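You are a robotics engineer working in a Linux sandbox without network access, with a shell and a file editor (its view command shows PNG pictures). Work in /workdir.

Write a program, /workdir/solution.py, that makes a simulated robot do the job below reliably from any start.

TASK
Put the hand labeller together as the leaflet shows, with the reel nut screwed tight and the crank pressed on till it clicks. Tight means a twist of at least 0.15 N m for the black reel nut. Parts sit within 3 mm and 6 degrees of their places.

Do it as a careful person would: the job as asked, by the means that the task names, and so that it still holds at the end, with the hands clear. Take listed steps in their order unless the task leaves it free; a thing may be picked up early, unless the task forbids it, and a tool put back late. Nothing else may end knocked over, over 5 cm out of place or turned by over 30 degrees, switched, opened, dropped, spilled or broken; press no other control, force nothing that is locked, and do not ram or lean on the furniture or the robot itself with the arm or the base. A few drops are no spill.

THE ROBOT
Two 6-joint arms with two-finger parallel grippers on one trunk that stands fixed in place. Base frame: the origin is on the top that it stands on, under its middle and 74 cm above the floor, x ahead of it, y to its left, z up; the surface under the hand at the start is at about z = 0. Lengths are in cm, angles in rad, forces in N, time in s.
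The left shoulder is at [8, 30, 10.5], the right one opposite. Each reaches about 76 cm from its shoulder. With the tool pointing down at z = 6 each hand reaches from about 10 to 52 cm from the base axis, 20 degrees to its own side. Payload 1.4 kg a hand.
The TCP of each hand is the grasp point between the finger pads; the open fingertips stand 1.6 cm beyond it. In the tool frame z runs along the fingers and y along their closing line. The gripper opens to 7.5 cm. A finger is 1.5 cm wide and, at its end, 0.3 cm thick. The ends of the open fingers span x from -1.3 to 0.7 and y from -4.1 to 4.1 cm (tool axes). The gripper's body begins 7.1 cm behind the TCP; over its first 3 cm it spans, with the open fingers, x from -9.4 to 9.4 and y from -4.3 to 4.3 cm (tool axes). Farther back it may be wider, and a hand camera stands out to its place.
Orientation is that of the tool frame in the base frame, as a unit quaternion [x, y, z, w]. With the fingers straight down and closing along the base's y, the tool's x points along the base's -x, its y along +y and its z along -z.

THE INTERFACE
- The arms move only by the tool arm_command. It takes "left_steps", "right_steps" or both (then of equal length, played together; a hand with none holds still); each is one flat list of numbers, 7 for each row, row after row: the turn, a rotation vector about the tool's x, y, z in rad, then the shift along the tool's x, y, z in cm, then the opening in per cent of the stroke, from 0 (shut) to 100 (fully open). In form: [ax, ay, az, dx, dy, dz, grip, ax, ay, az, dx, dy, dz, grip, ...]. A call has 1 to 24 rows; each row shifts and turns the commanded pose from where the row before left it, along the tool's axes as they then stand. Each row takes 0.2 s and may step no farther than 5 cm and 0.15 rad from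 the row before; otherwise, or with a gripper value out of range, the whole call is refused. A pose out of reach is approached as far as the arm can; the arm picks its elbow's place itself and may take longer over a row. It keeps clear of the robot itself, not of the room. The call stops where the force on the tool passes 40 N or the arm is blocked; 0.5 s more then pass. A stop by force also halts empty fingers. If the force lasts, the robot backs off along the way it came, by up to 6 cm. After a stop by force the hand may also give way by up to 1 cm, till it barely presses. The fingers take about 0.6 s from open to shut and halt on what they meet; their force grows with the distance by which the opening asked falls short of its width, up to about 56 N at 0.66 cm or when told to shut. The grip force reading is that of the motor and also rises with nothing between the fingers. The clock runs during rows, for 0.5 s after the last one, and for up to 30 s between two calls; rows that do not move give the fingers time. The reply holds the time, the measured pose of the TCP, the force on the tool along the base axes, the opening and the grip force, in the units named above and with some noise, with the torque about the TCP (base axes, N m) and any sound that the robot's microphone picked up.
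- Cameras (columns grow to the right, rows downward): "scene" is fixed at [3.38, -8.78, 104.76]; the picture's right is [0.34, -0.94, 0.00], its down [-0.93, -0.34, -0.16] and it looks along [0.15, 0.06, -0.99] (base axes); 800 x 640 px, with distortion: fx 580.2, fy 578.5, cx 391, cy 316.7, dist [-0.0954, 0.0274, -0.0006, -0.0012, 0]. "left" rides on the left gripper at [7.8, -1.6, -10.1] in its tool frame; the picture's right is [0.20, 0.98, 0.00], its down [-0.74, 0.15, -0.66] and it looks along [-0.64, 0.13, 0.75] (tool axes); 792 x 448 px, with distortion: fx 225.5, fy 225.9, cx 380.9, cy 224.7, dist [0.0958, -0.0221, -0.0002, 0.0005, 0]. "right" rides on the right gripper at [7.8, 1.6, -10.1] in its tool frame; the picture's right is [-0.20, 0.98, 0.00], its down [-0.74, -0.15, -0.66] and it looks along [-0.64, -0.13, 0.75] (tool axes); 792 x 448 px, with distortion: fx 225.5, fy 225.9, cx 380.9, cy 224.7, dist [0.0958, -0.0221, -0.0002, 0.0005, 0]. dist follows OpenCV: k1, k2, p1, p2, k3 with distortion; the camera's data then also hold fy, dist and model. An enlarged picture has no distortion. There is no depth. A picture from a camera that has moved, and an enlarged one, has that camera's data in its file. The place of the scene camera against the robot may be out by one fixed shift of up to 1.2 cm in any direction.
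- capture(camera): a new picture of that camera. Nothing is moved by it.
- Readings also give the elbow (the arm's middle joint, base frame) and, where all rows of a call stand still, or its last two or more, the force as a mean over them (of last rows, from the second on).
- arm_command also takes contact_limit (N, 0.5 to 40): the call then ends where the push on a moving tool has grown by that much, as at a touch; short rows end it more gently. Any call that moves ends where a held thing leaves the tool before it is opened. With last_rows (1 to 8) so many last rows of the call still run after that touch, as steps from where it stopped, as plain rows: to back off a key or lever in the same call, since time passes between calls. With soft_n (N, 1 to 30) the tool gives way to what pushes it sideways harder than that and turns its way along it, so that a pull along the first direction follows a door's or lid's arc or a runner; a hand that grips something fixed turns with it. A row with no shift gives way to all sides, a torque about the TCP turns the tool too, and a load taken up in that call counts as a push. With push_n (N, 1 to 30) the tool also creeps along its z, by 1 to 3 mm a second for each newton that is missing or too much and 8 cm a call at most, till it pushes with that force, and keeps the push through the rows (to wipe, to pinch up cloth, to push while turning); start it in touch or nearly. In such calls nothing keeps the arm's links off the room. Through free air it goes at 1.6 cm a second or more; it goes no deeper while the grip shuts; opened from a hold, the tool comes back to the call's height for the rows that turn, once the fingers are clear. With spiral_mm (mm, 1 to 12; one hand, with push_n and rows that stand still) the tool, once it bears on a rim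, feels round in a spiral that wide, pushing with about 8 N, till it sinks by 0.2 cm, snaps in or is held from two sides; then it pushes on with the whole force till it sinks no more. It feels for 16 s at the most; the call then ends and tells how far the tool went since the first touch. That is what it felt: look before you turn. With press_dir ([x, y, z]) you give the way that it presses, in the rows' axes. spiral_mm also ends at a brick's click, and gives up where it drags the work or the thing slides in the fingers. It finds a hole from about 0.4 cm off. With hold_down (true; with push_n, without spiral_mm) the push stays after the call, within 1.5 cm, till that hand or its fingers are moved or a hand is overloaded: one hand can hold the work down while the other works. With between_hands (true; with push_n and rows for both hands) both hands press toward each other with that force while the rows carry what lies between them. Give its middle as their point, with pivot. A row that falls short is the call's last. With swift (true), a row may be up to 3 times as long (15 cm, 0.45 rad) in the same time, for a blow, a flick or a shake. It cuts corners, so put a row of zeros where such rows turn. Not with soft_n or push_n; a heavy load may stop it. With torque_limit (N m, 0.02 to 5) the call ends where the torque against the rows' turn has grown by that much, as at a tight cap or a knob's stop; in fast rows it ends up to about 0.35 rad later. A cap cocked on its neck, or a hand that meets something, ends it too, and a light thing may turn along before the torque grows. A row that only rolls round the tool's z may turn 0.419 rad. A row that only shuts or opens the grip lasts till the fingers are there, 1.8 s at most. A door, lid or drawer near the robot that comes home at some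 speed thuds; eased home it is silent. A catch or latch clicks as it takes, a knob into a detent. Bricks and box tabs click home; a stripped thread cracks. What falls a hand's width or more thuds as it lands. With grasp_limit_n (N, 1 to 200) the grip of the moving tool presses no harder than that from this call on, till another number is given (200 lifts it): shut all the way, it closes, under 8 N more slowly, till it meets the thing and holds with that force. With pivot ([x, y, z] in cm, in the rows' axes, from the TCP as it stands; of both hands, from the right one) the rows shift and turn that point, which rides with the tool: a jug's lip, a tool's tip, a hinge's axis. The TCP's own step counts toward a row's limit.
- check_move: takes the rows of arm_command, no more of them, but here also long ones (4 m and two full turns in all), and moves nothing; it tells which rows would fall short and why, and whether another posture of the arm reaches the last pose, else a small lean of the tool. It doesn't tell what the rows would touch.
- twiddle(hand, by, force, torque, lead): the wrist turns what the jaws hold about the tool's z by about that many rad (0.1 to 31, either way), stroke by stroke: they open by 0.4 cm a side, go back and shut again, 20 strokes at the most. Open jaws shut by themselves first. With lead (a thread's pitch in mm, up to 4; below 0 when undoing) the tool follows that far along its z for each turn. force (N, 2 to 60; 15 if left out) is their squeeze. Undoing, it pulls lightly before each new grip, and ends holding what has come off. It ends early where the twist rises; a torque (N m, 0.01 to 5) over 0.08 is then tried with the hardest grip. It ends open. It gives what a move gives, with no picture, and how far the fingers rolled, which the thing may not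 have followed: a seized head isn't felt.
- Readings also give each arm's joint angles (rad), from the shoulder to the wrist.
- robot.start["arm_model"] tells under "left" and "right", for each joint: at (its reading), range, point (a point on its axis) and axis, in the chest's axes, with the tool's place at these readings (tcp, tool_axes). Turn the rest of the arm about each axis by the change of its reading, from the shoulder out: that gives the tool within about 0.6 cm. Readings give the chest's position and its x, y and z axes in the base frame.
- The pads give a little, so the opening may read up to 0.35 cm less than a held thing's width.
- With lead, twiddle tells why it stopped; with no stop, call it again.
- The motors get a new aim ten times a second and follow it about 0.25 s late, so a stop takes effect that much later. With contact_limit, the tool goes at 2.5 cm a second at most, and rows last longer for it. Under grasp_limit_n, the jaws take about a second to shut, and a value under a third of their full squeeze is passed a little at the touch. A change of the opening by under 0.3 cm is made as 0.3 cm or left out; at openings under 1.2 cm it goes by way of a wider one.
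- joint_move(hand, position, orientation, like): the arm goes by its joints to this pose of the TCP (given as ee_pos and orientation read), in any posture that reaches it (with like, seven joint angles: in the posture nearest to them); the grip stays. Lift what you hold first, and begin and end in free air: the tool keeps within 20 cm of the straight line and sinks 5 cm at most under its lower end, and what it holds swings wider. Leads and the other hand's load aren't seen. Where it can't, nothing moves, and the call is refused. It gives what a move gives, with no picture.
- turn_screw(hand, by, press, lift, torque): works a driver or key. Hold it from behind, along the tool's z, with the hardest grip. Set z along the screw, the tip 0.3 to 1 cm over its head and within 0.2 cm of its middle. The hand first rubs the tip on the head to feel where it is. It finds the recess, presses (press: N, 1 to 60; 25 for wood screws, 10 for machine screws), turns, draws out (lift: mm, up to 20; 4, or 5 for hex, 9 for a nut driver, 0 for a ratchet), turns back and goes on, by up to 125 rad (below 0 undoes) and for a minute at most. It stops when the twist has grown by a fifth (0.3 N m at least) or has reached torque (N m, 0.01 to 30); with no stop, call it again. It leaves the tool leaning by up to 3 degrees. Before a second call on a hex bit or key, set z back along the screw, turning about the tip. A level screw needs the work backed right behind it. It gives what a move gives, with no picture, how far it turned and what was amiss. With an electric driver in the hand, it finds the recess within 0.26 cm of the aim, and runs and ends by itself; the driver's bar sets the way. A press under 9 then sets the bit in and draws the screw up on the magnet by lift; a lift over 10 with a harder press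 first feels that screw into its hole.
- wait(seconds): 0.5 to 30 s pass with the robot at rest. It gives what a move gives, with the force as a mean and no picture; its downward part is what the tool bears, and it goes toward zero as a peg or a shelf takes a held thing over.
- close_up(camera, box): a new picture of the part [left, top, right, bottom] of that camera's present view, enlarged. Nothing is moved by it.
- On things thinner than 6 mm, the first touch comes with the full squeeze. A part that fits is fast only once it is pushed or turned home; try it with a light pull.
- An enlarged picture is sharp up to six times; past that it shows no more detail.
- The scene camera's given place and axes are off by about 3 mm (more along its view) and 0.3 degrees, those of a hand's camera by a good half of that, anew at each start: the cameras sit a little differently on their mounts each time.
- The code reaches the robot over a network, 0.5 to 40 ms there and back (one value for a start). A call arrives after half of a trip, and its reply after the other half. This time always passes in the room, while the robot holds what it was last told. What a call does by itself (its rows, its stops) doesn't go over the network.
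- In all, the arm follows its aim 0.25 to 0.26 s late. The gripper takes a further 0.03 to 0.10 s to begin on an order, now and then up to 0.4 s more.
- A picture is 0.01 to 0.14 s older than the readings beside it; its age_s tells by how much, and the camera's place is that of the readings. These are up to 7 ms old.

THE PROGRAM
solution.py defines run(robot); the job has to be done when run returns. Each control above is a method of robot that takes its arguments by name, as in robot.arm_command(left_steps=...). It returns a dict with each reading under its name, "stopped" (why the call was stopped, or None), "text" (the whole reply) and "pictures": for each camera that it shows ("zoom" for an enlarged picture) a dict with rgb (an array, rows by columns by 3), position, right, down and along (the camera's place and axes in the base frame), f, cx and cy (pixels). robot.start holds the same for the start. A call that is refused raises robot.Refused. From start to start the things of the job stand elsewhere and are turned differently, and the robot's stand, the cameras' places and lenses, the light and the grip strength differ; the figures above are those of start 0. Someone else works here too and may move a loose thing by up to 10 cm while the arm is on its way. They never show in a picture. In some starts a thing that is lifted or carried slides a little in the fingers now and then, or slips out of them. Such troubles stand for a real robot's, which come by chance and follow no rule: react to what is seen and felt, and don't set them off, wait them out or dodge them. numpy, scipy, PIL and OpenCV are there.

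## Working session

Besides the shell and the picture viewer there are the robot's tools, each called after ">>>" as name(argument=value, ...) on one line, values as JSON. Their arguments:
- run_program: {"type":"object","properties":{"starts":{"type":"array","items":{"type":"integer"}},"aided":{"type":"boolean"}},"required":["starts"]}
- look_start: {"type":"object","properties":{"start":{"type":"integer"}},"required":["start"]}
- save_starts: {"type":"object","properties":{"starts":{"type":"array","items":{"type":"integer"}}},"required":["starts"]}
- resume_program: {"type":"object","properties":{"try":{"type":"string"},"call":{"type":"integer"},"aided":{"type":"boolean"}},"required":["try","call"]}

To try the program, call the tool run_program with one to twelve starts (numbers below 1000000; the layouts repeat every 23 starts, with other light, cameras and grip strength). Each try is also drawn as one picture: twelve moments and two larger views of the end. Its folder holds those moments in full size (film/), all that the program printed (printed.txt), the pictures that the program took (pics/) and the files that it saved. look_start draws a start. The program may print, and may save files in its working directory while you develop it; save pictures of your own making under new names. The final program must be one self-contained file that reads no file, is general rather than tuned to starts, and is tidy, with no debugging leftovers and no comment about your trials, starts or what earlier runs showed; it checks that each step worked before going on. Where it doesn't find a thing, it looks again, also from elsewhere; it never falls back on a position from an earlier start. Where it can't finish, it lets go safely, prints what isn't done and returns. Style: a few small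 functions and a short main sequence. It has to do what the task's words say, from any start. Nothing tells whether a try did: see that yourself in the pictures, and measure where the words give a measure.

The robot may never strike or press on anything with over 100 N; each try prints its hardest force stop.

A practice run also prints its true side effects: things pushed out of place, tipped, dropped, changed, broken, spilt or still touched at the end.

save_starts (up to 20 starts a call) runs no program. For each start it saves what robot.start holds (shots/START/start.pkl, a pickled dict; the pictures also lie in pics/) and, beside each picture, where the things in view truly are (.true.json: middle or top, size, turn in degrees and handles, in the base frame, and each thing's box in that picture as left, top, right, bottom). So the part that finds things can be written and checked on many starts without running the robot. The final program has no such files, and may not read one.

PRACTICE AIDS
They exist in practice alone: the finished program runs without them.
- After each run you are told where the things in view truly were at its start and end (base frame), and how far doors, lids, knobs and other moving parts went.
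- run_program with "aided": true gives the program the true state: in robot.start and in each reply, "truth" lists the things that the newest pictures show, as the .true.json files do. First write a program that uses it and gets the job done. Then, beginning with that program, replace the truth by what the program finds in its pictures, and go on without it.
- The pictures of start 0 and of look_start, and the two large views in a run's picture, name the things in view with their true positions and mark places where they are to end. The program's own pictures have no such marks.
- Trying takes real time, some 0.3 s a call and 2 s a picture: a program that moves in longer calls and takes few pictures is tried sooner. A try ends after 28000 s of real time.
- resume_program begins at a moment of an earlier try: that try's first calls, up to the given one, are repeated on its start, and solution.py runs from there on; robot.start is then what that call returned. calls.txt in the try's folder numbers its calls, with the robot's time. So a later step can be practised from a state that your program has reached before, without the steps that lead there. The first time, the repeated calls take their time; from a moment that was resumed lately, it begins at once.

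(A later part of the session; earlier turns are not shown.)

View /workdir/pics/s.png

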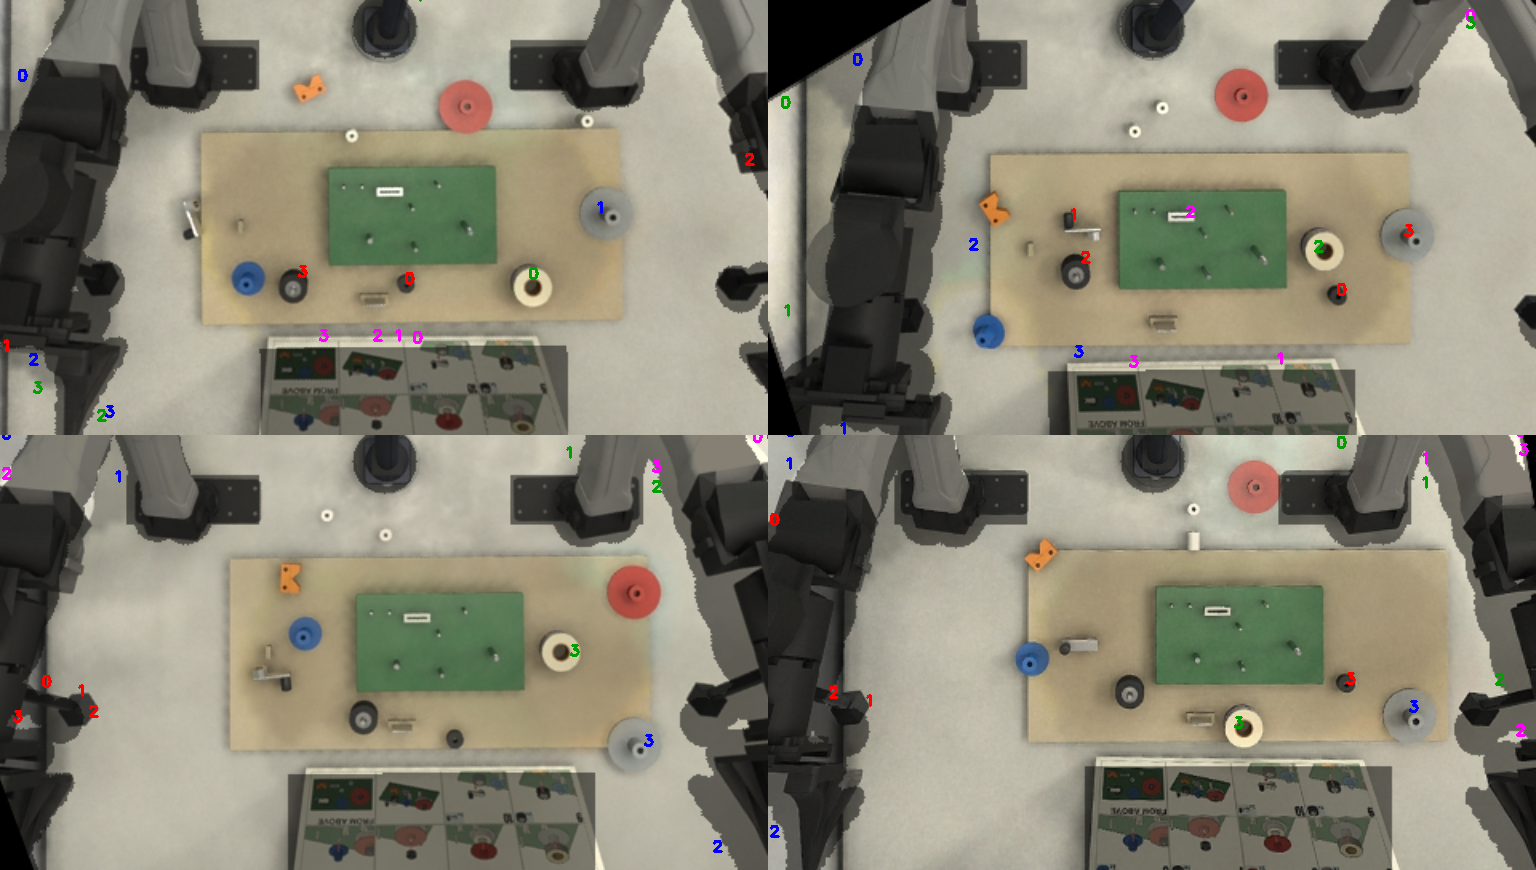

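```bash
cd /workdir; ls dev; wc -l dev/*.py; cat dev/a_geometry.py dev/b_shapes.py
```

```text
a_geometry.py
b2_parts.py
b_shapes.py
ba.py
basegroups.pkl
c_arm.py
core.py
d_vision.py
dbg.py
e_finding.py
fit_arm_error.py
fit_finger.py
fit_parts.py
lib0.py
lib1.py
sheet.py
   73 dev/a_geometry.py
   86 dev/b2_parts.py
   86 dev/b_shapes.py
   43 dev/ba.py
   98 dev/c_arm.py
    1 dev/core.py
  165 dev/d_vision.py
   25 dev/dbg.py
   90 dev/e_finding.py
   21 dev/fit_arm_error.py
   42 dev/fit_finger.py
   43 dev/fit_parts.py
   66 dev/lib0.py
   20 dev/lib1.py
   21 dev/sheet.py
  880 total
import itertools

import cv2
import numpy as np
from numpy.linalg import inv, norm
from scipy.ndimage import median_filter
from scipy.optimize import least_squares
from scipy.spatial import ConvexHull
from scipy.spatial.transform import Rotation

# ---------------------------------------------------------------- poses (4 x 4, cm and rad)

X, Y, Z = np.eye(3)
DEG = np.pi / 180
RANDOM = np.random.default_rng(1)


def pose(at=(0, 0, 0), turn=(0, 0, 0)):
    """Pose(s) from a place and a rotation vector."""
    at, turn = np.broadcast_arrays(np.array(at, float), np.array(turn, float))
    out = np.zeros(at.shape[:-1] + (4, 4))
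    out[..., :3, :3] = Rotation.from_rotvec(turn.reshape(-1, 3).copy()).as_matrix().reshape(at.shape + (3,))
    out[..., :3, 3], out[..., 3, 3] = at, 1
    return out


def frame(x, y, z, at):
    out = np.eye(4)
    out[:3] = np.column_stack([x, y, z, at])
    return out


def spin(axis, angle):
    return pose(turn=np.multiply.outer(angle, axis))


def turn_of(p):
    return Rotation.from_matrix(p[..., :3, :3]).as_rotvec()


def place(p, points):
    """Points carried by a pose."""
    return np.asarray(points) @ np.swapaxes(p[..., :3, :3], -1, -2) + (p[:3, 3] if p.ndim == 2 else p[..., None, :3, 3])


def nudge(p, step):
    """A pose turned about its own origin by step[:3] and shifted by step[3:], both along the outer axes."""
    out = pose(turn=step[:3]) @ p
    out[:3, 3] = p[:3, 3] + step[3:]
    return out


def gap(start, goal):
    """The step that nudges start onto goal."""
    return np.r_[turn_of(goal @ inv(start)), goal[:3, 3] - start[:3, 3]]


def unit(v):
    return v / np.maximum(norm(v, axis=-1, keepdims=True), 1e-9)


def angle_between(a, b):
    return np.arctan2(norm(np.cross(a, b), axis=-1), np.sum(a * b, axis=-1))


def levelled(p, height):
    """A pose with the same place and heading seen from above, but upright and at this height."""
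    return pose((*p[:2, 3], height), np.arctan2(p[1, 0], p[0, 0]) * Z)


def within(p, points, half_x, half_y):
    """Which points lie over a level rectangle about a pose."""
    return (np.abs((points[..., :2] - p[:2, 3]) @ p[:2, :2]) < (half_x, half_y)).all(-1)


# ---------------------------------------------------------------- shapes

class Solid:
    """A convex body; its edges count by weight in a fit. An inner one stands for a bore or a mark on another."""

    def __init__(self, points, weight=1.0, inner=False):
        self.points, self.weight, self.inner = np.array(points, float), weight, inner
        hull = ConvexHull(self.points)
        self.planes = np.unique(hull.equations.round(5), axis=0)
        face, corner = np.nonzero(hull.neighbors > np.arange(len(hull.simplices))[:, None])
        normals = hull.equations[np.stack([face, hull.neighbors[face, corner]], 1), :3]
        ends = np.stack([hull.simplices[face, (corner + k) % 3] for k in (1, 2)], 1)
        bend = angle_between(normals[:, 0], normals[:, 1])
        self.ends, self.normals, self.sharp = ends[bend > 0.01], normals[bend > 0.01], bend[bend > 0.01] > 50 * DEG
        self.middle = (self.points.min(0) + self.points.max(0)) / 2
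        self.half, self.radius = np.ptp(self.points, axis=0) / 2, norm(self.points - self.middle, axis=1).max()

    def outline(self, eye, spacing):
        """Evenly spread points, with their directions, on the edges that show from eye."""
        facing = np.einsum("eki,ei->ek", self.normals, eye - self.points[self.ends[:, 0]]) > 0.05
        ends = self.ends[(facing[:, 0] != facing[:, 1]) | (facing.all(1) & self.sharp)]
        start, span = self.points[ends[:, 0]], self.points[ends[:, 1]] - self.points[ends[:, 0]]
        length = norm(span, axis=1)
        count = np.floor(length / spacing + np.arange(len(ends)) * 0.618 % 1).astype(int)
        edge = np.repeat(np.arange(len(ends)), count)
        share = (np.arange(len(edge)) - (np.cumsum(count) - count)[edge] + 0.5) / count[edge]
        self.last = ends[edge], share  # DEV
        return start[edge] + share[:, None] * span[edge], unit(span[edge])

    def hides(self, points, eye, margin):
        """Which points lie behind this body, grown by margin, as seen from eye."""
        rays = eye - points
        near = norm(np.cross(self.middle - points, unit(rays)), axis=1) < self.radius + margin
        out = np.zeros(len(points), bool)
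        depth = points[near] @ self.planes[:, :3].T + self.planes[:, 3] - margin
        rate = rays[near] @ self.planes[:, :3].T
        cross = -depth / np.where(np.abs(rate) < 1e-9, 1e-9, rate)
        out[near] = np.where(rate < 0, cross, 0).max(1, initial=0) < np.where(rate >= 0, cross, 1).min(1, initial=1)
        return out

    def distance(self, points):
        return (points @ self.planes[:, :3].T + self.planes[:, 3]).max(-1)


def lathe(profile, at=(0, 0), sides=40, **looks):
    """A body of revolution about z from (radius, height) pairs."""
    a = np.arange(sides) * 2 * np.pi / sides
    return Solid([(at[0] + r * c, at[1] + r * s, z) for r, z in profile for c, s in zip(np.cos(a), np.sin(a))], **looks)


def drum(radius, low, high, at=(0, 0), **looks):
    return lathe([(radius, low), (radius, high)], at, **looks)


def bore(radius, low, high, at=(0, 0)):
    return drum(radius, low, high, at, inner=True)


def prism(corners, low, high, **looks):
    return Solid([(x, y, z) for z in (low, high) for x, y in corners], **looks)


def box(xs, ys, zs, rounding=0.0, **looks):
    corners = np.array(list(itertools.product(xs, ys, zs)), float)
    if not rounding:
        return Solid(corners, **looks)
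    outward = np.sign(corners - corners.mean(0))
    ball = unit(np.array([d for d in itertools.product(range(4), repeat=3) if sum(d) == 3], float))
    return Solid((corners[:, None] + rounding * outward[:, None] * (ball - 1)).reshape(-1, 3), **looks)


def moved(shape, at):
    return [Solid(place(at, solid.points), solid.weight, solid.inner) for solid in shape]


def gaps(balls, bodies, far=3.0):
    """The least distance, up to far, from balls (x, y, z, radius) to each solid of bodies (shape, pose)."""
    balls, out = balls.reshape(-1, 4), []
    for shape, at in bodies:
        local = place(inv(at), balls[:, :3])
        for solid in (s for s in shape if not s.inner):
            near = (np.abs(local - solid.middle) < solid.half + balls[:, 3:] + far).all(1)
            out.append((solid.distance(local[near]) - balls[near, 3]).min(initial=far))
    return np.array(out)
```

```bash
cd /workdir; cat dev/b2_parts.py dev/c_arm.py
```

```text
# ---------------------------------------------------------------- the labeller, its board and the leaflet

def pin(at, radius, top):
    return lathe([(radius, 1.2), (radius, top - 0.35), (radius - 0.12, top)], at, sides=20, weight=2.0)


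def flanged(radius, thickness, boss, height, hole):
    return [drum(radius, 0, thickness), drum(boss, thickness, height), bore(hole, 0, height)]


def rounded(radius, low, high, rounding, at):
    corner = [(rounding * (1 - np.sin(a)), rounding * (1 - np.cos(a))) for a in np.linspace(0, np.pi / 2, 4)]
    return lathe([(radius - r, z) for r, rise in corner for z in (low + rise, high - rise)], at, sides=24)


def flip(height):
    return pose((0, 0, height), np.pi * X)


BOARD_TOP, BASE_TOP = 0.8, 1.2
SPINDLE, DRUM_PIN, SPOOL_PIN, SLOT = (-7.8, 1.2), (6.8, 3.0), (0.0, 4.2), (3.6, -4.0)
ROLLER_PINS, NEST_PINS = ((0.4, -1.8), (-3.6, -5.2)), ((7.8, -4.8), (10.6, -4.8))
PLATE_STAND = pose((6, 11, BOARD_TOP))
SPINS = spin(Z, np.arange(24) * 15 * DEG)
ONLY = np.eye(4)[None]

BOARD = [box((-33, 33), (-15, 15), (0, BOARD_TOP)), box((3.8, 8.2), (10.2, 11.8), (BOARD_TOP, 1.6)),
         box((26.35, 27.15), (-1.5, 0.5), (BOARD_TOP, 2.0))]
BASE = [box((-13, 13), (-7.5, 7.5), (0, BASE_TOP), 0.15), drum(0.5, BASE_TOP, 4.9, SPINDLE, sides=20, weight=2.0),
        lathe([(0.4, 4.9), (0.4, 6.25), (0.28, 6.6)], SPINDLE, sides=20, weight=2.0), pin(DRUM_PIN, 0.5, 3.9),
        pin(SPOOL_PIN, 0.4, 4.5), *(pin(at, 0.3, 4.4) for at in ROLLER_PINS), *(pin(at, 0.3, 2.5) for at in NEST_PINS),
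        box((1.6, 5.6), (-4.65, -3.35), (BASE_TOP, 2.27), weight=2.0),
        box((2.05, 5.15), (-4.2, -3.8), (BASE_TOP, 2.27), weight=2.0, inner=True)]
SURROUNDINGS = [Solid([(x, y, z) for x in (-27, 27) for y, z in ((17.4, 0), (36.4, 26.5), (40, 0))]),
                box((57, 90), (-70, 70), (0, 90)), box((-90, -60), (-70, 70), (0, 25))]


class Kind:
    """What is known of a kind of part, in its own frame (origin under its middle, z up as it is fitted).

    colour is that of the first solid; a grip is (point between the pads, width, headings in degrees);
    rests are the turns (degrees about x and y) in which it can lie; twins are the poses that look alike.
    """

    def __init__(self, name, shape, colour, grips, rests, twins=SPINS):
        self.name, self.shape, self.colour, self.grips, self.twins = name, shape, np.array(colour, float), grips, twins
        self.points = np.vstack([solid.points for solid in shape if not solid.inner])
        self.middle = (self.points.min(0) + self.points.max(0)) / 2
        self.radius = norm(self.points - self.middle, axis=1).max()
        self.round = len(twins) >= len(SPINS)
        self.rests = [spin(X, x * DEG) @ spin(Y, y * DEG) for x, y in rests]
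        for rest in self.rests:
            rest[:3, 3] = -np.r_[place(rest, self.middle)[:2], place(rest, self.points)[:, 2].min()]


def either_way_up(twins, height):
    return np.concatenate([twins, flip(height) @ twins])


ROLLER = Kind("white roller", [drum(0.9, 0, 2.8), bore(0.33, 0, 2.8)], (245, 240, 215),
              [((0, 0, 1.6), 1.8, [0])], [(0, 0), (90, 0)], either_way_up(SPINS, 2.8))
NEST = Kind("orange nest",
            [box((-2.2, 2.2), (-1.45, -0.05), (0, 1.6)), *(bore(0.35, 0, 1.6, (x, -0.75)) for x in (-1.4, 1.4)),
             *(prism([(0, -0.05), (0, 0.2), (1.2 * s, 1.45), (2.2 * s, 1.45), (2.2 * s, -0.05)], 0, 1.6) for s in (-1, 1))],
            (212, 126, 58), [((0, -0.2, 0.95), 4.4, [90, 270])], [(0, 0), (90, 0), (-90, 0), (0, 90), (0, -90)],
            np.array([np.eye(4), pose((0, 0, 1.6), np.pi * Y)]))
PLATE = Kind("peel plate", [box((-1.5, 1.5), (-0.15, 0.15), (0, 3.4))], (170, 170, 160),
             [((0, 0, 2.5), 0.3, [0])], [(90, 0)], either_way_up(SPINS[::12], 3.4))
HUB = Kind("grey hub", flanged(4.2, 0.3, 1.2, 2.6, 0.53), (140, 141, 133),
           [((0, 0, 1.6), 2.4, [0])], [(0, 0), (142.5, 0), (180, 0)])
ROLL = Kind("label roll", [drum(2.9, 0, 2.2), bore(1.45, 0, 2.2), bore(1.25, 0, 2.2)], (232, 222, 180),
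            [((0, 0, 1.15), 5.8, [0])], [(0, 0), (90, 0)], either_way_up(SPINS, 2.2))
COVER = Kind("red cover", flanged(4.2, 0.26, 1.2, 1.4, 0.53), (190, 88, 76),
             [((0, 0, 1.15), 2.4, [0])], [(0, 0), (180, 0)])
NUT = Kind("black nut", [drum(1.28, 0, 1.25), bore(0.42, 0, 1.25)], (60, 60, 56),
           [((0, 0, 0.9), 2.6, [0])], [(0, 0), (90, 0)], either_way_up(SPINS, 1.25))
SPOOL = Kind("blue spool", flanged(2.6, 0.3, 1.1, 2.9, 0.43), (49, 80, 127),
             [((0, 0, 1.8), 2.2, [0])], [(0, 0), (120, 0), (180, 0)])
DRUM = Kind("black drum", [drum(2.2, 0.1, 2.7), drum(1.2, 0, 2.8), lathe([(0.5, 2.8), (0.5, 3.65), (0.38, 4.0)], sides=20)],
            (51, 51, 47), [((0, 0, 1.5), 4.4, [0])], [(0, 0), (90, 0), (144, 0)])
CRANK = Kind("crank", [rounded(0.8, 1.8, 4.0, 0.3, (3.8, 0)), box((-0.9, 4.6), (-0.8, 0.8), (1.2, 1.7), 0.16),
                       drum(1.1, 0, 1.2), bore(0.53, 0, 1.2)], (55, 55, 52),
             [((0, 0, 0.85), 2.2, [0, 180]), ((3.8, 0, 3.0), 1.6, range(0, 360, 30))], [(95, 0), (-95, 0), (0, 0)], ONLY)
WOOD, GREEN, TABLE = np.array([(160, 145, 115), (82, 117, 80), (188, 184, 168)], float)


# ---------------------------------------------------------------- the arm's kinematics and bulk

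HANDS = ("left", "right")
SIDE = {"left": 1, "right": -1}
SHOULDER = {hand: np.array([6.0, 30.0 * side, 10.5]) for hand, side in SIDE.items()}
LINKS = [((0, 0, 0), Z), ((2, 0, 0), Y), ((0, 0, 26.4), Y), ((-6, 0, 24.5), Y), ((0, 0, 7.4), X), ((0, 0, 0), Z)]
MASSES = [(1, (0, 0, 13), 1.5), (2, (-5, 0, 13), 1.0), (3, (-2, 0, 4), 0.45), (4, (0, 0, 2), 0.4), (5, (1, 0, 7), 0.7)]
TOOL = pose((4.4, 0, 16.65))
LOWEST = np.array([-2.58, -1.53, 0.04, -1.536, -1.536, -2.059])
HIGHEST = np.array([2.58, 2.05, 3.05, 1.536, 1.536, 2.059])
STROKE = 7.5


def link_poses(hand, q):
    """The frames of the six joints and of the tool, for joint angles (... x 6)."""
    frames = [pose(SHOULDER[hand])]
    for k, (offset, axis) in enumerate(LINKS):
        frames.append(frames[-1] @ pose(offset, np.multiply.outer(q[..., k], axis)))
    return frames[1:] + [frames[-1] @ TOOL]


def joints_for(hand, tool, offsets=0.0):
    """Joint angles for tool pose(s), and how far (rad) they stay from every limit; below zero: out of reach."""
    wrist = (tool @ inv(TOOL))[..., :3, 3] - SHOULDER[hand]
    swing = np.arctan2(wrist[..., 1], wrist[..., 0])
    local = spin(Z, -swing) @ tool
    pitch = np.arctan2(local[..., 0, 2], local[..., 2, 2]) % (2 * np.pi)
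    yaw = -np.arcsin(np.clip(local[..., 1, 2], -1, 1))
    rest = spin(X, -yaw) @ spin(Y, -pitch) @ local
    out = np.hypot(wrist[..., 0], wrist[..., 1]) - 2 - 7.4 * np.sin(pitch)
    up = wrist[..., 2] - 7.4 * np.cos(pitch)
    upper, fore = 26.4, np.hypot(6, 24.5)
    cosine = (out ** 2 + up ** 2 - upper ** 2 - fore ** 2) / (2 * upper * fore)
    bend = np.arccos(np.clip(cosine, -1, 1))
    lift = np.arctan2(out, up) - np.arctan2(fore * np.sin(bend), upper + fore * np.cos(bend))
    elbow = bend + np.arctan2(6, 24.5)
    q = np.stack([swing, lift, elbow, pitch - lift - elbow, yaw, np.arctan2(rest[..., 1, 0], rest[..., 0, 0])], -1)
    return q, np.minimum(np.minimum(q - offsets - LOWEST, HIGHEST - q + offsets).min(-1), 2 * (0.97 - cosine))


def weight_torques(hand, q):
    """What the arm's own weight asks of joints two to five (N m)."""
    frames, torques = link_poses(hand, q), np.zeros(q.shape)
    for link, middle, mass in MASSES:
        for joint in range(1, link + 1):
            lever = (frames[link] @ np.r_[middle, 1])[..., :3] - frames[joint][..., :3, 3]
            torques[..., joint] += np.sum(np.cross(lever, -0.0981 * mass * Z) * (frames[joint][..., :3, :3] @ LINKS[joint][1]), -1)
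    return torques[..., 1:5]


def pointing(at, heading, lean=0.0):
    """Tool pose(s) with the fingers down, the camera behind them as seen along heading, leaning that way by lean."""
    return pose(at) @ spin(Z, heading) @ spin(Y, np.pi - lean)


def finger_shape(width):
    """Both fingers as the hand's camera sees them, in the tool's frame."""
    pad = [(x, y, z) for x, z in ((-0.57, 1.58), (0.52, 1.58), (1.1, -5.8), (-5.4, -5.8), (-1.96, 0)) for y in (0, 0.12)]
    knee = [(x, y, -1.14) for x in (0.71, -2.4) for y in (0.12, 0.61)]
    tip = [(x, y, z) for x, z in ((-0.55, 1.58), (0.5, 1.58), (-1.76, 0)) for y in (0.12, 0.29)]
    root = [(x, y, z) for x in (-4.9, 1.08) for y in (0.12, 2.35) for z in (-5.8, -6.5)]
    fingers = [Solid(np.add(points, (0, width / 2 + 0.015, 0)) * (1, side, 1), weight)
               for side in (1, -1) for points, weight in ((pad, 1), (tip + knee, 1), (knee + root, 0))]
    return fingers + [box((-9, 1.3), (-4.6, 4.6), (-10, -6.7), weight=0)]


def hand_balls(width, side):
    """Balls (x, y, z, radius) that fill the gripper and its camera, in the tool's frame."""
    balls = []
    for z in (1.58, 1.1, 0.6, 0, -0.7, -1.5, -2.4, -3.4, -4.4, -5.3, -6.2):
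        back = np.interp(z, (-6.2, -5.3, -3.6, 0, 1.58), (-8, -6, -4.2, -2, -0.6))
        front, thick = np.interp(z, (-5.8, 1.58), (1.1, 0.6)), np.interp(z, (-5.9, -1.15, 1.58), (2.3, 0.6, 0.3))
        radius = 0.07 * (1.58 - z)
        for x in np.linspace(back, front, 2 + int((front - back) / (0.45 + 2 * radius))):
            balls += [(x, s * (width / 2 + y), z, radius) for s in (1, -1) for y in (radius, thick)]
    balls += [(x, y, -8.4, 1.8) for x in np.linspace(-8.2, 0, 5) for y in np.linspace(-3.3, 3.3, 4)]
    balls += [(-4.4, 0, -12, 3.4), (-8.3, 0, -11.8, 2.4), (1.5, -0.6 * side, -12.3, 1.2), (4.8, -1.1 * side, -11.6, 1.2)]
    return np.array(balls + [(8.3, -1.6 * side, -10.7, 2.0)])


def carried(poses, balls):
    """Balls carried by each of several poses."""
    points = place(poses, balls[:, :3])
    return np.concatenate([points, np.broadcast_to(balls[:, 3:], points.shape[:-1] + (1,))], -1)


def arm_balls(frames):
    """Balls that fill the upper arm, and balls that fill the forearm and wrist, for link_poses' frames."""
    upper = carried(frames[1], np.array([(0, 2, 0, 3.8), (0, -2, 0, 3.8)] + [(0, 0, z, 3.9) for z in range(3, 28, 3)]))
    fore = carried(frames[2], np.array([(-6, 0, z, 4.5) for z in np.linspace(2, 24.5, 7)]))
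    return upper, np.concatenate([fore, carried(frames[3], np.array([(0, 0, 3.5, 4.8), (0, 0, 7.4, 4.6)]))], -2)


STAND = [drum(5.0, 0, 2.5, sides=12), drum(2.5, 0, 90, sides=12),
         *(drum(4.2, 0, 8, SHOULDER[hand][:2], sides=12) for hand in HANDS),
         *(box((2.4, 9.6), np.add(SHOULDER[hand][1], (-10, 10)), (0, 0.5)) for hand in HANDS)]
```

```bash
cd /workdir; cat dev/d_vision.py dev/e_finding.py; cat dev/core.py dev/dbg.py
```

```text
# ---------------------------------------------------------------- fitting shapes to pictures

class View:
    """An enlarged (undistorted) picture with its camera's pose, and the bodies that may hide things in it."""

    def __init__(self, picture, camera=None, screens=()):
        self.camera = camera_pose(picture) if camera is None else camera
        self.f, self.centre = picture["f"], np.array([picture["cx"], picture["cy"]])
        self.image, self.screens = picture["rgb"].astype(np.float32), list(screens)
        self.size = np.array(self.image.shape[1::-1])
        self.slopes = {}

    def project(self, points):
        local = place(inv(self.camera), points)
        return self.f * local[..., :2] / np.maximum(local[..., 2:], 1e-3) + self.centre

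    def ray(self, pixels):
        flat = (np.asarray(pixels, float) - self.centre) / self.f
        return np.concatenate([flat, np.ones_like(flat[..., :1])], -1) @ self.camera[:3, :3].T

    def on_level(self, pixels, height):
        ray = self.ray(pixels)
        return self.camera[:3, 3] + ray * (height - self.camera[2, 3]) / ray[..., 2:]

    def holds(self, pixels, border=3):
        return ((pixels > border) & (pixels < self.size - 1 - border)).all(-1)

    def edge_strength(self, pixels, normals, level):
        """Colour change across the normals at pixels (points x steps x 2), in units of the picture's grain."""
        if level not in self.slopes:
            image = self.image
            for _ in range(level):
                image = cv2.pyrDown(image)
            image = cv2.GaussianBlur(image, (0, 0), 0.8)
            gx, gy = cv2.Sobel(image, -1, 1, 0), cv2.Sobel(image, -1, 0, 1)
            self.slopes[level] = gx, gy, np.median(norm(gx[::3, ::3], axis=2)) + 1.5
        gx, gy, grain = self.slopes[level]
        at = (pixels / 2 ** level).astype(np.float32)
        gx, gy = (cv2.remap(g, at, None, cv2.INTER_LINEAR) for g in (gx, gy))
        nx, ny = normals.T[:, :, None, None].astype(np.float32)
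        across, along = norm(gx * nx + gy * ny, axis=2), norm(gy * nx - gx * ny, axis=2)
        return np.maximum(across - along, 0) * self.holds(pixels) / grain


def camera_pose(picture):
    axes = Rotation.from_matrix(np.column_stack([picture["right"], picture["down"], picture["along"]]))
    return pose(picture["position"], axes.as_rotvec())


def enlarge(robot, name, camera, points=None):
    """An enlarged picture of the part of a camera's view that holds these points, or of all of it."""
    lens = robot.start["pictures"][name]
    size = np.array(lens["rgb"].shape[1::-1])
    low, high = np.zeros(2), size
    if points is not None:
        local = place(inv(camera), points)
        flat = np.clip(local[:, :2] / np.maximum(local[:, 2:], 0.1), -1.6, 1.6)
        square = np.sum(flat ** 2, 1, keepdims=True)
        pixels = flat * (1 + lens["dist"][0] * square + lens["dist"][1] * square ** 2) * lens["f"] + (lens["cx"], lens["cy"])
        low, high = np.clip(pixels.min(0), 0, size), np.clip(pixels.max(0), 0, size)
    half = size / 2 * np.clip(1.1 * ((high - low) / size).max(), 1 / 6, 1)
    middle = np.clip((low + high) / 2, half, size - half)
    return robot.close_up(camera=name, box=[int(v) for v in np.r_[middle - half, middle + half]])["pictures"]["zoom"]


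def around(middle, radius):
    return middle + radius * np.vstack([np.eye(3), -np.eye(3)])


def contour(view, shape, at, spacing):
    """The visible edge points of a shape at a pose: places and directions in its own frame, and weights."""
    eye = place(inv(at), view.camera[:3, 3])
    found = [solid.outline(eye, spacing * min(1.0, solid.radius ** 0.5) if solid.weight else np.inf) for solid in shape]
    points, tangents = (np.concatenate(part) for part in zip(*found))
    owner = np.repeat(np.arange(len(shape)), [len(p) for p, _ in found])
    world = place(at, points)
    keep = view.holds(view.project(world)) & (norm(np.cross(tangents, unit(eye - points)), axis=1) > 0.15)
    for index, solid in enumerate(shape):
        keep &= ~solid.hides(points, eye, -0.01) | (owner == index)
    for solids, where, margin in view.screens:
        back = inv(where)
        for solid in solids:
            keep &= ~solid.hides(place(back, world), place(back, view.camera[:3, 3]), margin)
    view.last = owner[keep], np.concatenate([s.last[0] for s in shape])[keep], np.concatenate([s.last[1] for s in shape])[keep]  # DEV
    return points[keep], tangents[keep], np.array([solid.weight for solid in shape])[owner[keep]]


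class Matches:
    """The picture's edges found within reach (cm) across a shape's contour."""

    STEPS = np.arange(-9, 10)

    def __init__(self, view, shape, at, reach, spacing):
        self.view = view
        self.points, tangents, self.weights = contour(view, shape, at, spacing)
        world = place(at, self.points)
        self.pixels = view.project(world)
        along = unit(view.project(world + 0.01 * tangents @ at[:3, :3].T) - self.pixels)
        self.normals = along[:, ::-1] * [1, -1]
        self.offsets = self.strength = np.zeros((len(world), len(self.STEPS) - 2))
        self.stride = 1.0
        if len(world):
            self.stride = max(0.7, reach * view.f / np.median(norm(world - view.camera[:3, 3], axis=1)) / 8)
            line = self.pixels[:, None] + self.stride * self.STEPS[:, None] * self.normals[:, None]
            s = view.edge_strength(line, self.normals, int(np.clip(np.log2(self.stride) + 0.2, 0, 4)))
            before, here, after = s[:, :-2], s[:, 1:-1], s[:, 2:]
            self.offsets = self.stride * (self.STEPS[1:-1] + 0.5 * (before - after) / np.minimum(before - 2 * here + after, -1e-6))
            self.strength = ((here > before) & (here >= after)) * here ** 2 / (here ** 2 + 25)
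            self.strength *= np.sqrt(here / (here.max(1, keepdims=True) + 1e-6))

    def pull(self, at, width):
        """Per point: the way (pixels) to the likely edge, the trust in it, and how a step of the pose moves it."""
        world = place(at, self.points)
        shift = np.sum((self.view.project(world) - self.pixels) * self.normals, 1)
        miss = self.offsets - shift[:, None]
        chance = self.strength * np.exp(-0.5 * (miss / (width * self.stride)) ** 2)
        total = chance.sum(1)
        local = place(inv(self.view.camera), world)
        slope = np.column_stack([self.normals, -np.sum(self.normals * local[:, :2], 1) / local[:, 2]])
        slope = (self.view.f / local[:, 2:] * slope) @ self.view.camera[:3, :3].T
        jacobian = np.hstack([np.cross(world - at[:3, 3], slope), slope])
        return (chance * miss).sum(1) / (total + 1e-9), total / (total + 0.15), jacobian


class Fit:
    """A fitted pose with its covariance, and the share (score) of the contour's weight that lies on edges."""

    def __init__(self, at, cov, score, seen):
        self.at, self.cov, self.score, self.seen = at, cov, score, seen


def fit(views, shape, prior, cov, reaches, start=None, spacing=0.3):
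    """The pose near prior that lays the shape's contour on the edges of the pictures."""
    at, belief = (prior if start is None else start), inv(cov)
    for reach in reaches:
        matches = [Matches(view, shape, at, reach, spacing) for view in views]
        for width in (4, 3, 2, 1.5, 1, 0.8, 0.8):
            information, wanted = belief.copy(), belief @ gap(at, prior)
            for match in matches:
                miss, trust, jacobian = match.pull(at, width)
                weighted = jacobian.T * (0.1 * trust * match.weights / (width * match.stride) ** 2)
                information += weighted @ jacobian
                wanted += weighted @ miss
            at = nudge(at, np.linalg.solve(information, wanted))
    seen = sum(match.weights.sum() for match in matches)
    found = sum(match.pull(at, 0.8)[1] @ match.weights for match in matches)
    return Fit(at, inv(information), found / (seen + 1e-6), seen)


def spread(turn, shift, lever=np.zeros(3)):
    """A covariance from the spreads of turn (rad) and shift (cm), each one number or three, of a point at lever."""
    carry = np.eye(6)
    carry[3:, :3] = np.cross(lever, np.eye(3)).T
    return carry @ np.diag(np.r_[np.ones(3) * turn, np.ones(3) * shift] ** 2) @ carry.T


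def best_fit(views, shape, priors, cov, reaches, keep=3, jitters=0):
    """Fit roughly from each of several poses, and from random ones about them, then finely from the best."""
    steps = np.vstack([np.zeros(6), 0.7 * RANDOM.multivariate_normal(np.zeros(6), cov, jitters)])
    spacing = max(0.4, max(solid.radius for solid in shape) / 15)
    rough = [(fit(views, shape, prior, cov, reaches[:1], nudge(prior, step), spacing), prior) for prior in priors for step in steps]
    rough.sort(key=lambda pair: -pair[0].score)
    return max((fit(views, shape, prior, cov, reaches[1:], first.at) for first, prior in rough[:keep]), key=lambda f: f.score)


# ---------------------------------------------------------------- finding things by their colour

def likeness(colours, colour):
    """How well (0 to 1) colours match a colour, in hue more strictly than in brightness."""
    seen, wanted = np.log(colours + 15), np.log(colour + 15)
    bright = seen.mean(-1) - wanted.mean()
    hue = norm(seen - wanted - bright[..., None], axis=-1) / (0.045 + 0.3 * norm(wanted - wanted.mean()))
    return np.exp(-0.5 * (hue ** 2 + (bright / 0.22) ** 2))


class Map:
    """A picture redrawn as the table seen from straight above, without what the robot (balls) hides."""

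    CELL, LEVEL = 0.25, 1.6
    GRID = np.stack(np.meshgrid(np.arange(-4, 64, CELL), np.arange(-60, 60, CELL), LEVEL, indexing="ij"), -1)[:, :, 0]

    def __init__(self, view, balls):
        self.view = view
        hidden = np.zeros(view.image.shape[:2], np.uint8)
        for ball in balls[place(inv(view.camera), balls[:, :3])[:, 2] > balls[:, 3] + 1]:
            radius = (ball[3] + 0.5) * view.f / norm(ball[:3] - view.camera[:3, 3])
            cv2.circle(hidden, view.project(ball[:3]).astype(int).tolist(), int(radius), 1, -1)
        pixels = view.project(self.GRID).astype(np.float32)
        self.shown = view.holds(pixels) & (cv2.remap(hidden, pixels, None, cv2.INTER_NEAREST) == 0)
        self.colours = cv2.remap(view.image, pixels, None, cv2.INTER_LINEAR) + 1
        self.light = np.ones_like(self.colours)

    def slab(self, tint, half_x, half_y, headings, height):
        """The pose of the rectangle within whose rim a tint (weights of log red, green, blue) stands out most."""
        tinted = np.log(self.colours + 15) @ tint
        tinted = np.where(self.shown, np.clip(tinted - np.median(tinted[self.shown]), -0.25, 0.25), 0).astype(np.float32)
        reach = int((np.hypot(half_x, half_y) + 3) / self.CELL)
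        cells = np.stack(np.mgrid[-reach:reach + 1, -reach:reach + 1], -1) * self.CELL
        found = []
        for heading in headings:
            core, inner, outer = (within(spin(Z, heading), cells, half_x + d, half_y + d) for d in (-2, 0, 2))
            kernel = (inner & ~core) / (inner & ~core).sum() - (outer & ~inner) / (outer & ~inner).sum()
            match = cv2.filter2D(tinted, -1, kernel, borderType=cv2.BORDER_CONSTANT)
            found.append((match.max(), *self.GRID[np.unravel_index(match.argmax(), match.shape)][:2], heading))
        _, x, y, heading = max(found)
        return pose((x, y, height), heading * Z)

    def balance(self, board, base):
        """Take the light's colour and unevenness out, and leave out the leaflet and the robot's stand."""
        ground = np.where(within(board, self.GRID, 33, 15)[..., None], WOOD, TABLE)
        ground[within(base, self.GRID, 13, 7.5)] = GREEN
        self.shown &= ~within(board @ pose((0, 40, 0)), self.GRID, 24, 21.5) & (norm(self.GRID[..., :2], axis=2) > 5)
        for shoulder in SHOULDER.values():
            self.shown &= ~within(pose(shoulder), self.GRID, 4, 10.5)
        light = self.colours / ground
        light[~self.shown] = np.median(light[self.shown], axis=0) if self.shown.any() else 1
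        self.light = cv2.resize(median_filter(light[3::6, 3::6], (13, 13, 1)), self.shown.shape[::-1])

    def spots(self, kind, taken, most=6):
        """Places, the likeliest first, where a patch of the kind's colour and size stands out on all sides."""
        like = (likeness(self.colours / self.light, kind.colour) * self.shown).astype(np.float32)
        size = kind.shape[0].radius / self.CELL
        rim = cv2.GaussianBlur(like, (0, 0), 0.2 * size)
        ring = [np.roll(rim, (1.4 * size * way[:2, 0]).round().astype(int), (0, 1)) for way in SPINS[::2]]
        contrast = cv2.GaussianBlur(like, (0, 0), 0.4 * size) - np.percentile(ring, 70, axis=0)
        for middle, radius in taken:
            contrast[norm((self.GRID - middle)[..., :2], axis=2) < radius] = 0
        while most and contrast.max() > 0.06:
            spot = self.GRID[np.unravel_index(contrast.argmax(), contrast.shape)]
            contrast[norm(self.GRID - spot, axis=2) < kind.shape[0].radius + 1] = 0
            most -= 1
            yield spot

    def agreement(self, kind, at):
        """How well the colours within the outline of a part's first solid match the part."""
        solid = kind.shape[0]
        points = place(at, solid.middle + 0.7 * (solid.points - solid.middle))
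        cells = (self.view.on_level(self.view.project(points), self.LEVEL) - self.GRID[0, 0])[:, :2] / self.CELL
        cells = tuple(np.clip(cells.round().astype(int), 0, np.array(self.shown.shape) - 1).T)
        return likeness(self.colours[cells] / self.light[cells], kind.colour).mean()


def identify(view, kind, spot, ground):
    """The best fit of a part, resting in any of its ways, that shows its first solid at spot."""
    fits = []
    for rest in kind.rests:
        upright = kind.round and abs(rest[2, 2]) > 0.99
        poses = SPINS[:1 if upright else None:2] @ rest
        middles = place(poses, kind.shape[0].middle[None])[:, 0]
        poses[:, :3, 3] += view.on_level(view.project(spot), ground + middles[0, 2]) - middles
        cov = spread((0.13, 0.13, 0.3), (0.6, 0.6, 0.4))
        fits.append(best_fit([view], kind.shape, poses, cov, (0.9, 0.5, 0.25, 0.12), 3, 8 if upright else 1))
    return max(fits, key=lambda f: f.score + 0.04 * (f is fits[0]))
for _f in ('a_geometry','b_shapes','b2_parts','c_arm','d_vision','e_finding','dbg'): exec(compile(open(f'/workdir/dev/{_f}.py').read(),_f,'exec'))
import pickle,glob,sys,time,os
np.set_printoptions(precision=3,suppress=True,linewidth=200)
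def overlay(view,items,gain=1.3,spacing=0.12,scale=1):
    im=np.clip(view.image*gain,0,255).astype(np.uint8).copy()
    if scale!=1: im=cv2.resize(im,None,fx=scale,fy=scale,interpolation=cv2.INTER_CUBIC)
    cols=[(255,0,255),(255,255,0),(0,255,255),(255,0,0)]
    for k,(shape,at) in enumerate(items):
        pts,_,_=contour(view,shape,at,spacing)
        for u in view.project(place(at,pts)):
            u=(u+0.5)*scale-0.5
            cv2.circle(im,(int(round(u[0]*16)),int(round(u[1]*16))),8,cols[k%4],-1,cv2.LINE_AA,4)
    return im
def save(ims,out='/workdir/pics/s.png',cols=2,scale=1.0):
    sys.path.insert(0,'/workdir/dev'); import sheet; sheet.sheet(ims,out,cols,scale)
def ld(f): return pickle.load(open(f,'rb'))
def readpose(r,h): return pose(r[h+'_ee_pos'],Rotation.from_quat(r[h+'_orientation']).as_rotvec())
def fmt(p): return f"{p[:3,3].round(2)} {np.degrees(turn_of(p)).round(1)}"
def truth_of(s):
    import json
    d={}
    for f in sorted(glob.glob(f'/workdir/runs/007_start{s}/p*.pkl'))[:7]:
        for t in ld(f)['truth']: d[(t['name'],tuple(t['centre']))]=t
    for cam in ('scene','left','right'):
        for t in json.load(open(f'/workdir/shots/{s}/pics/000_{cam}.true.json'))['things']: d[(t['name'],tuple(t['centre']))]=t
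    return list(d.values())
```

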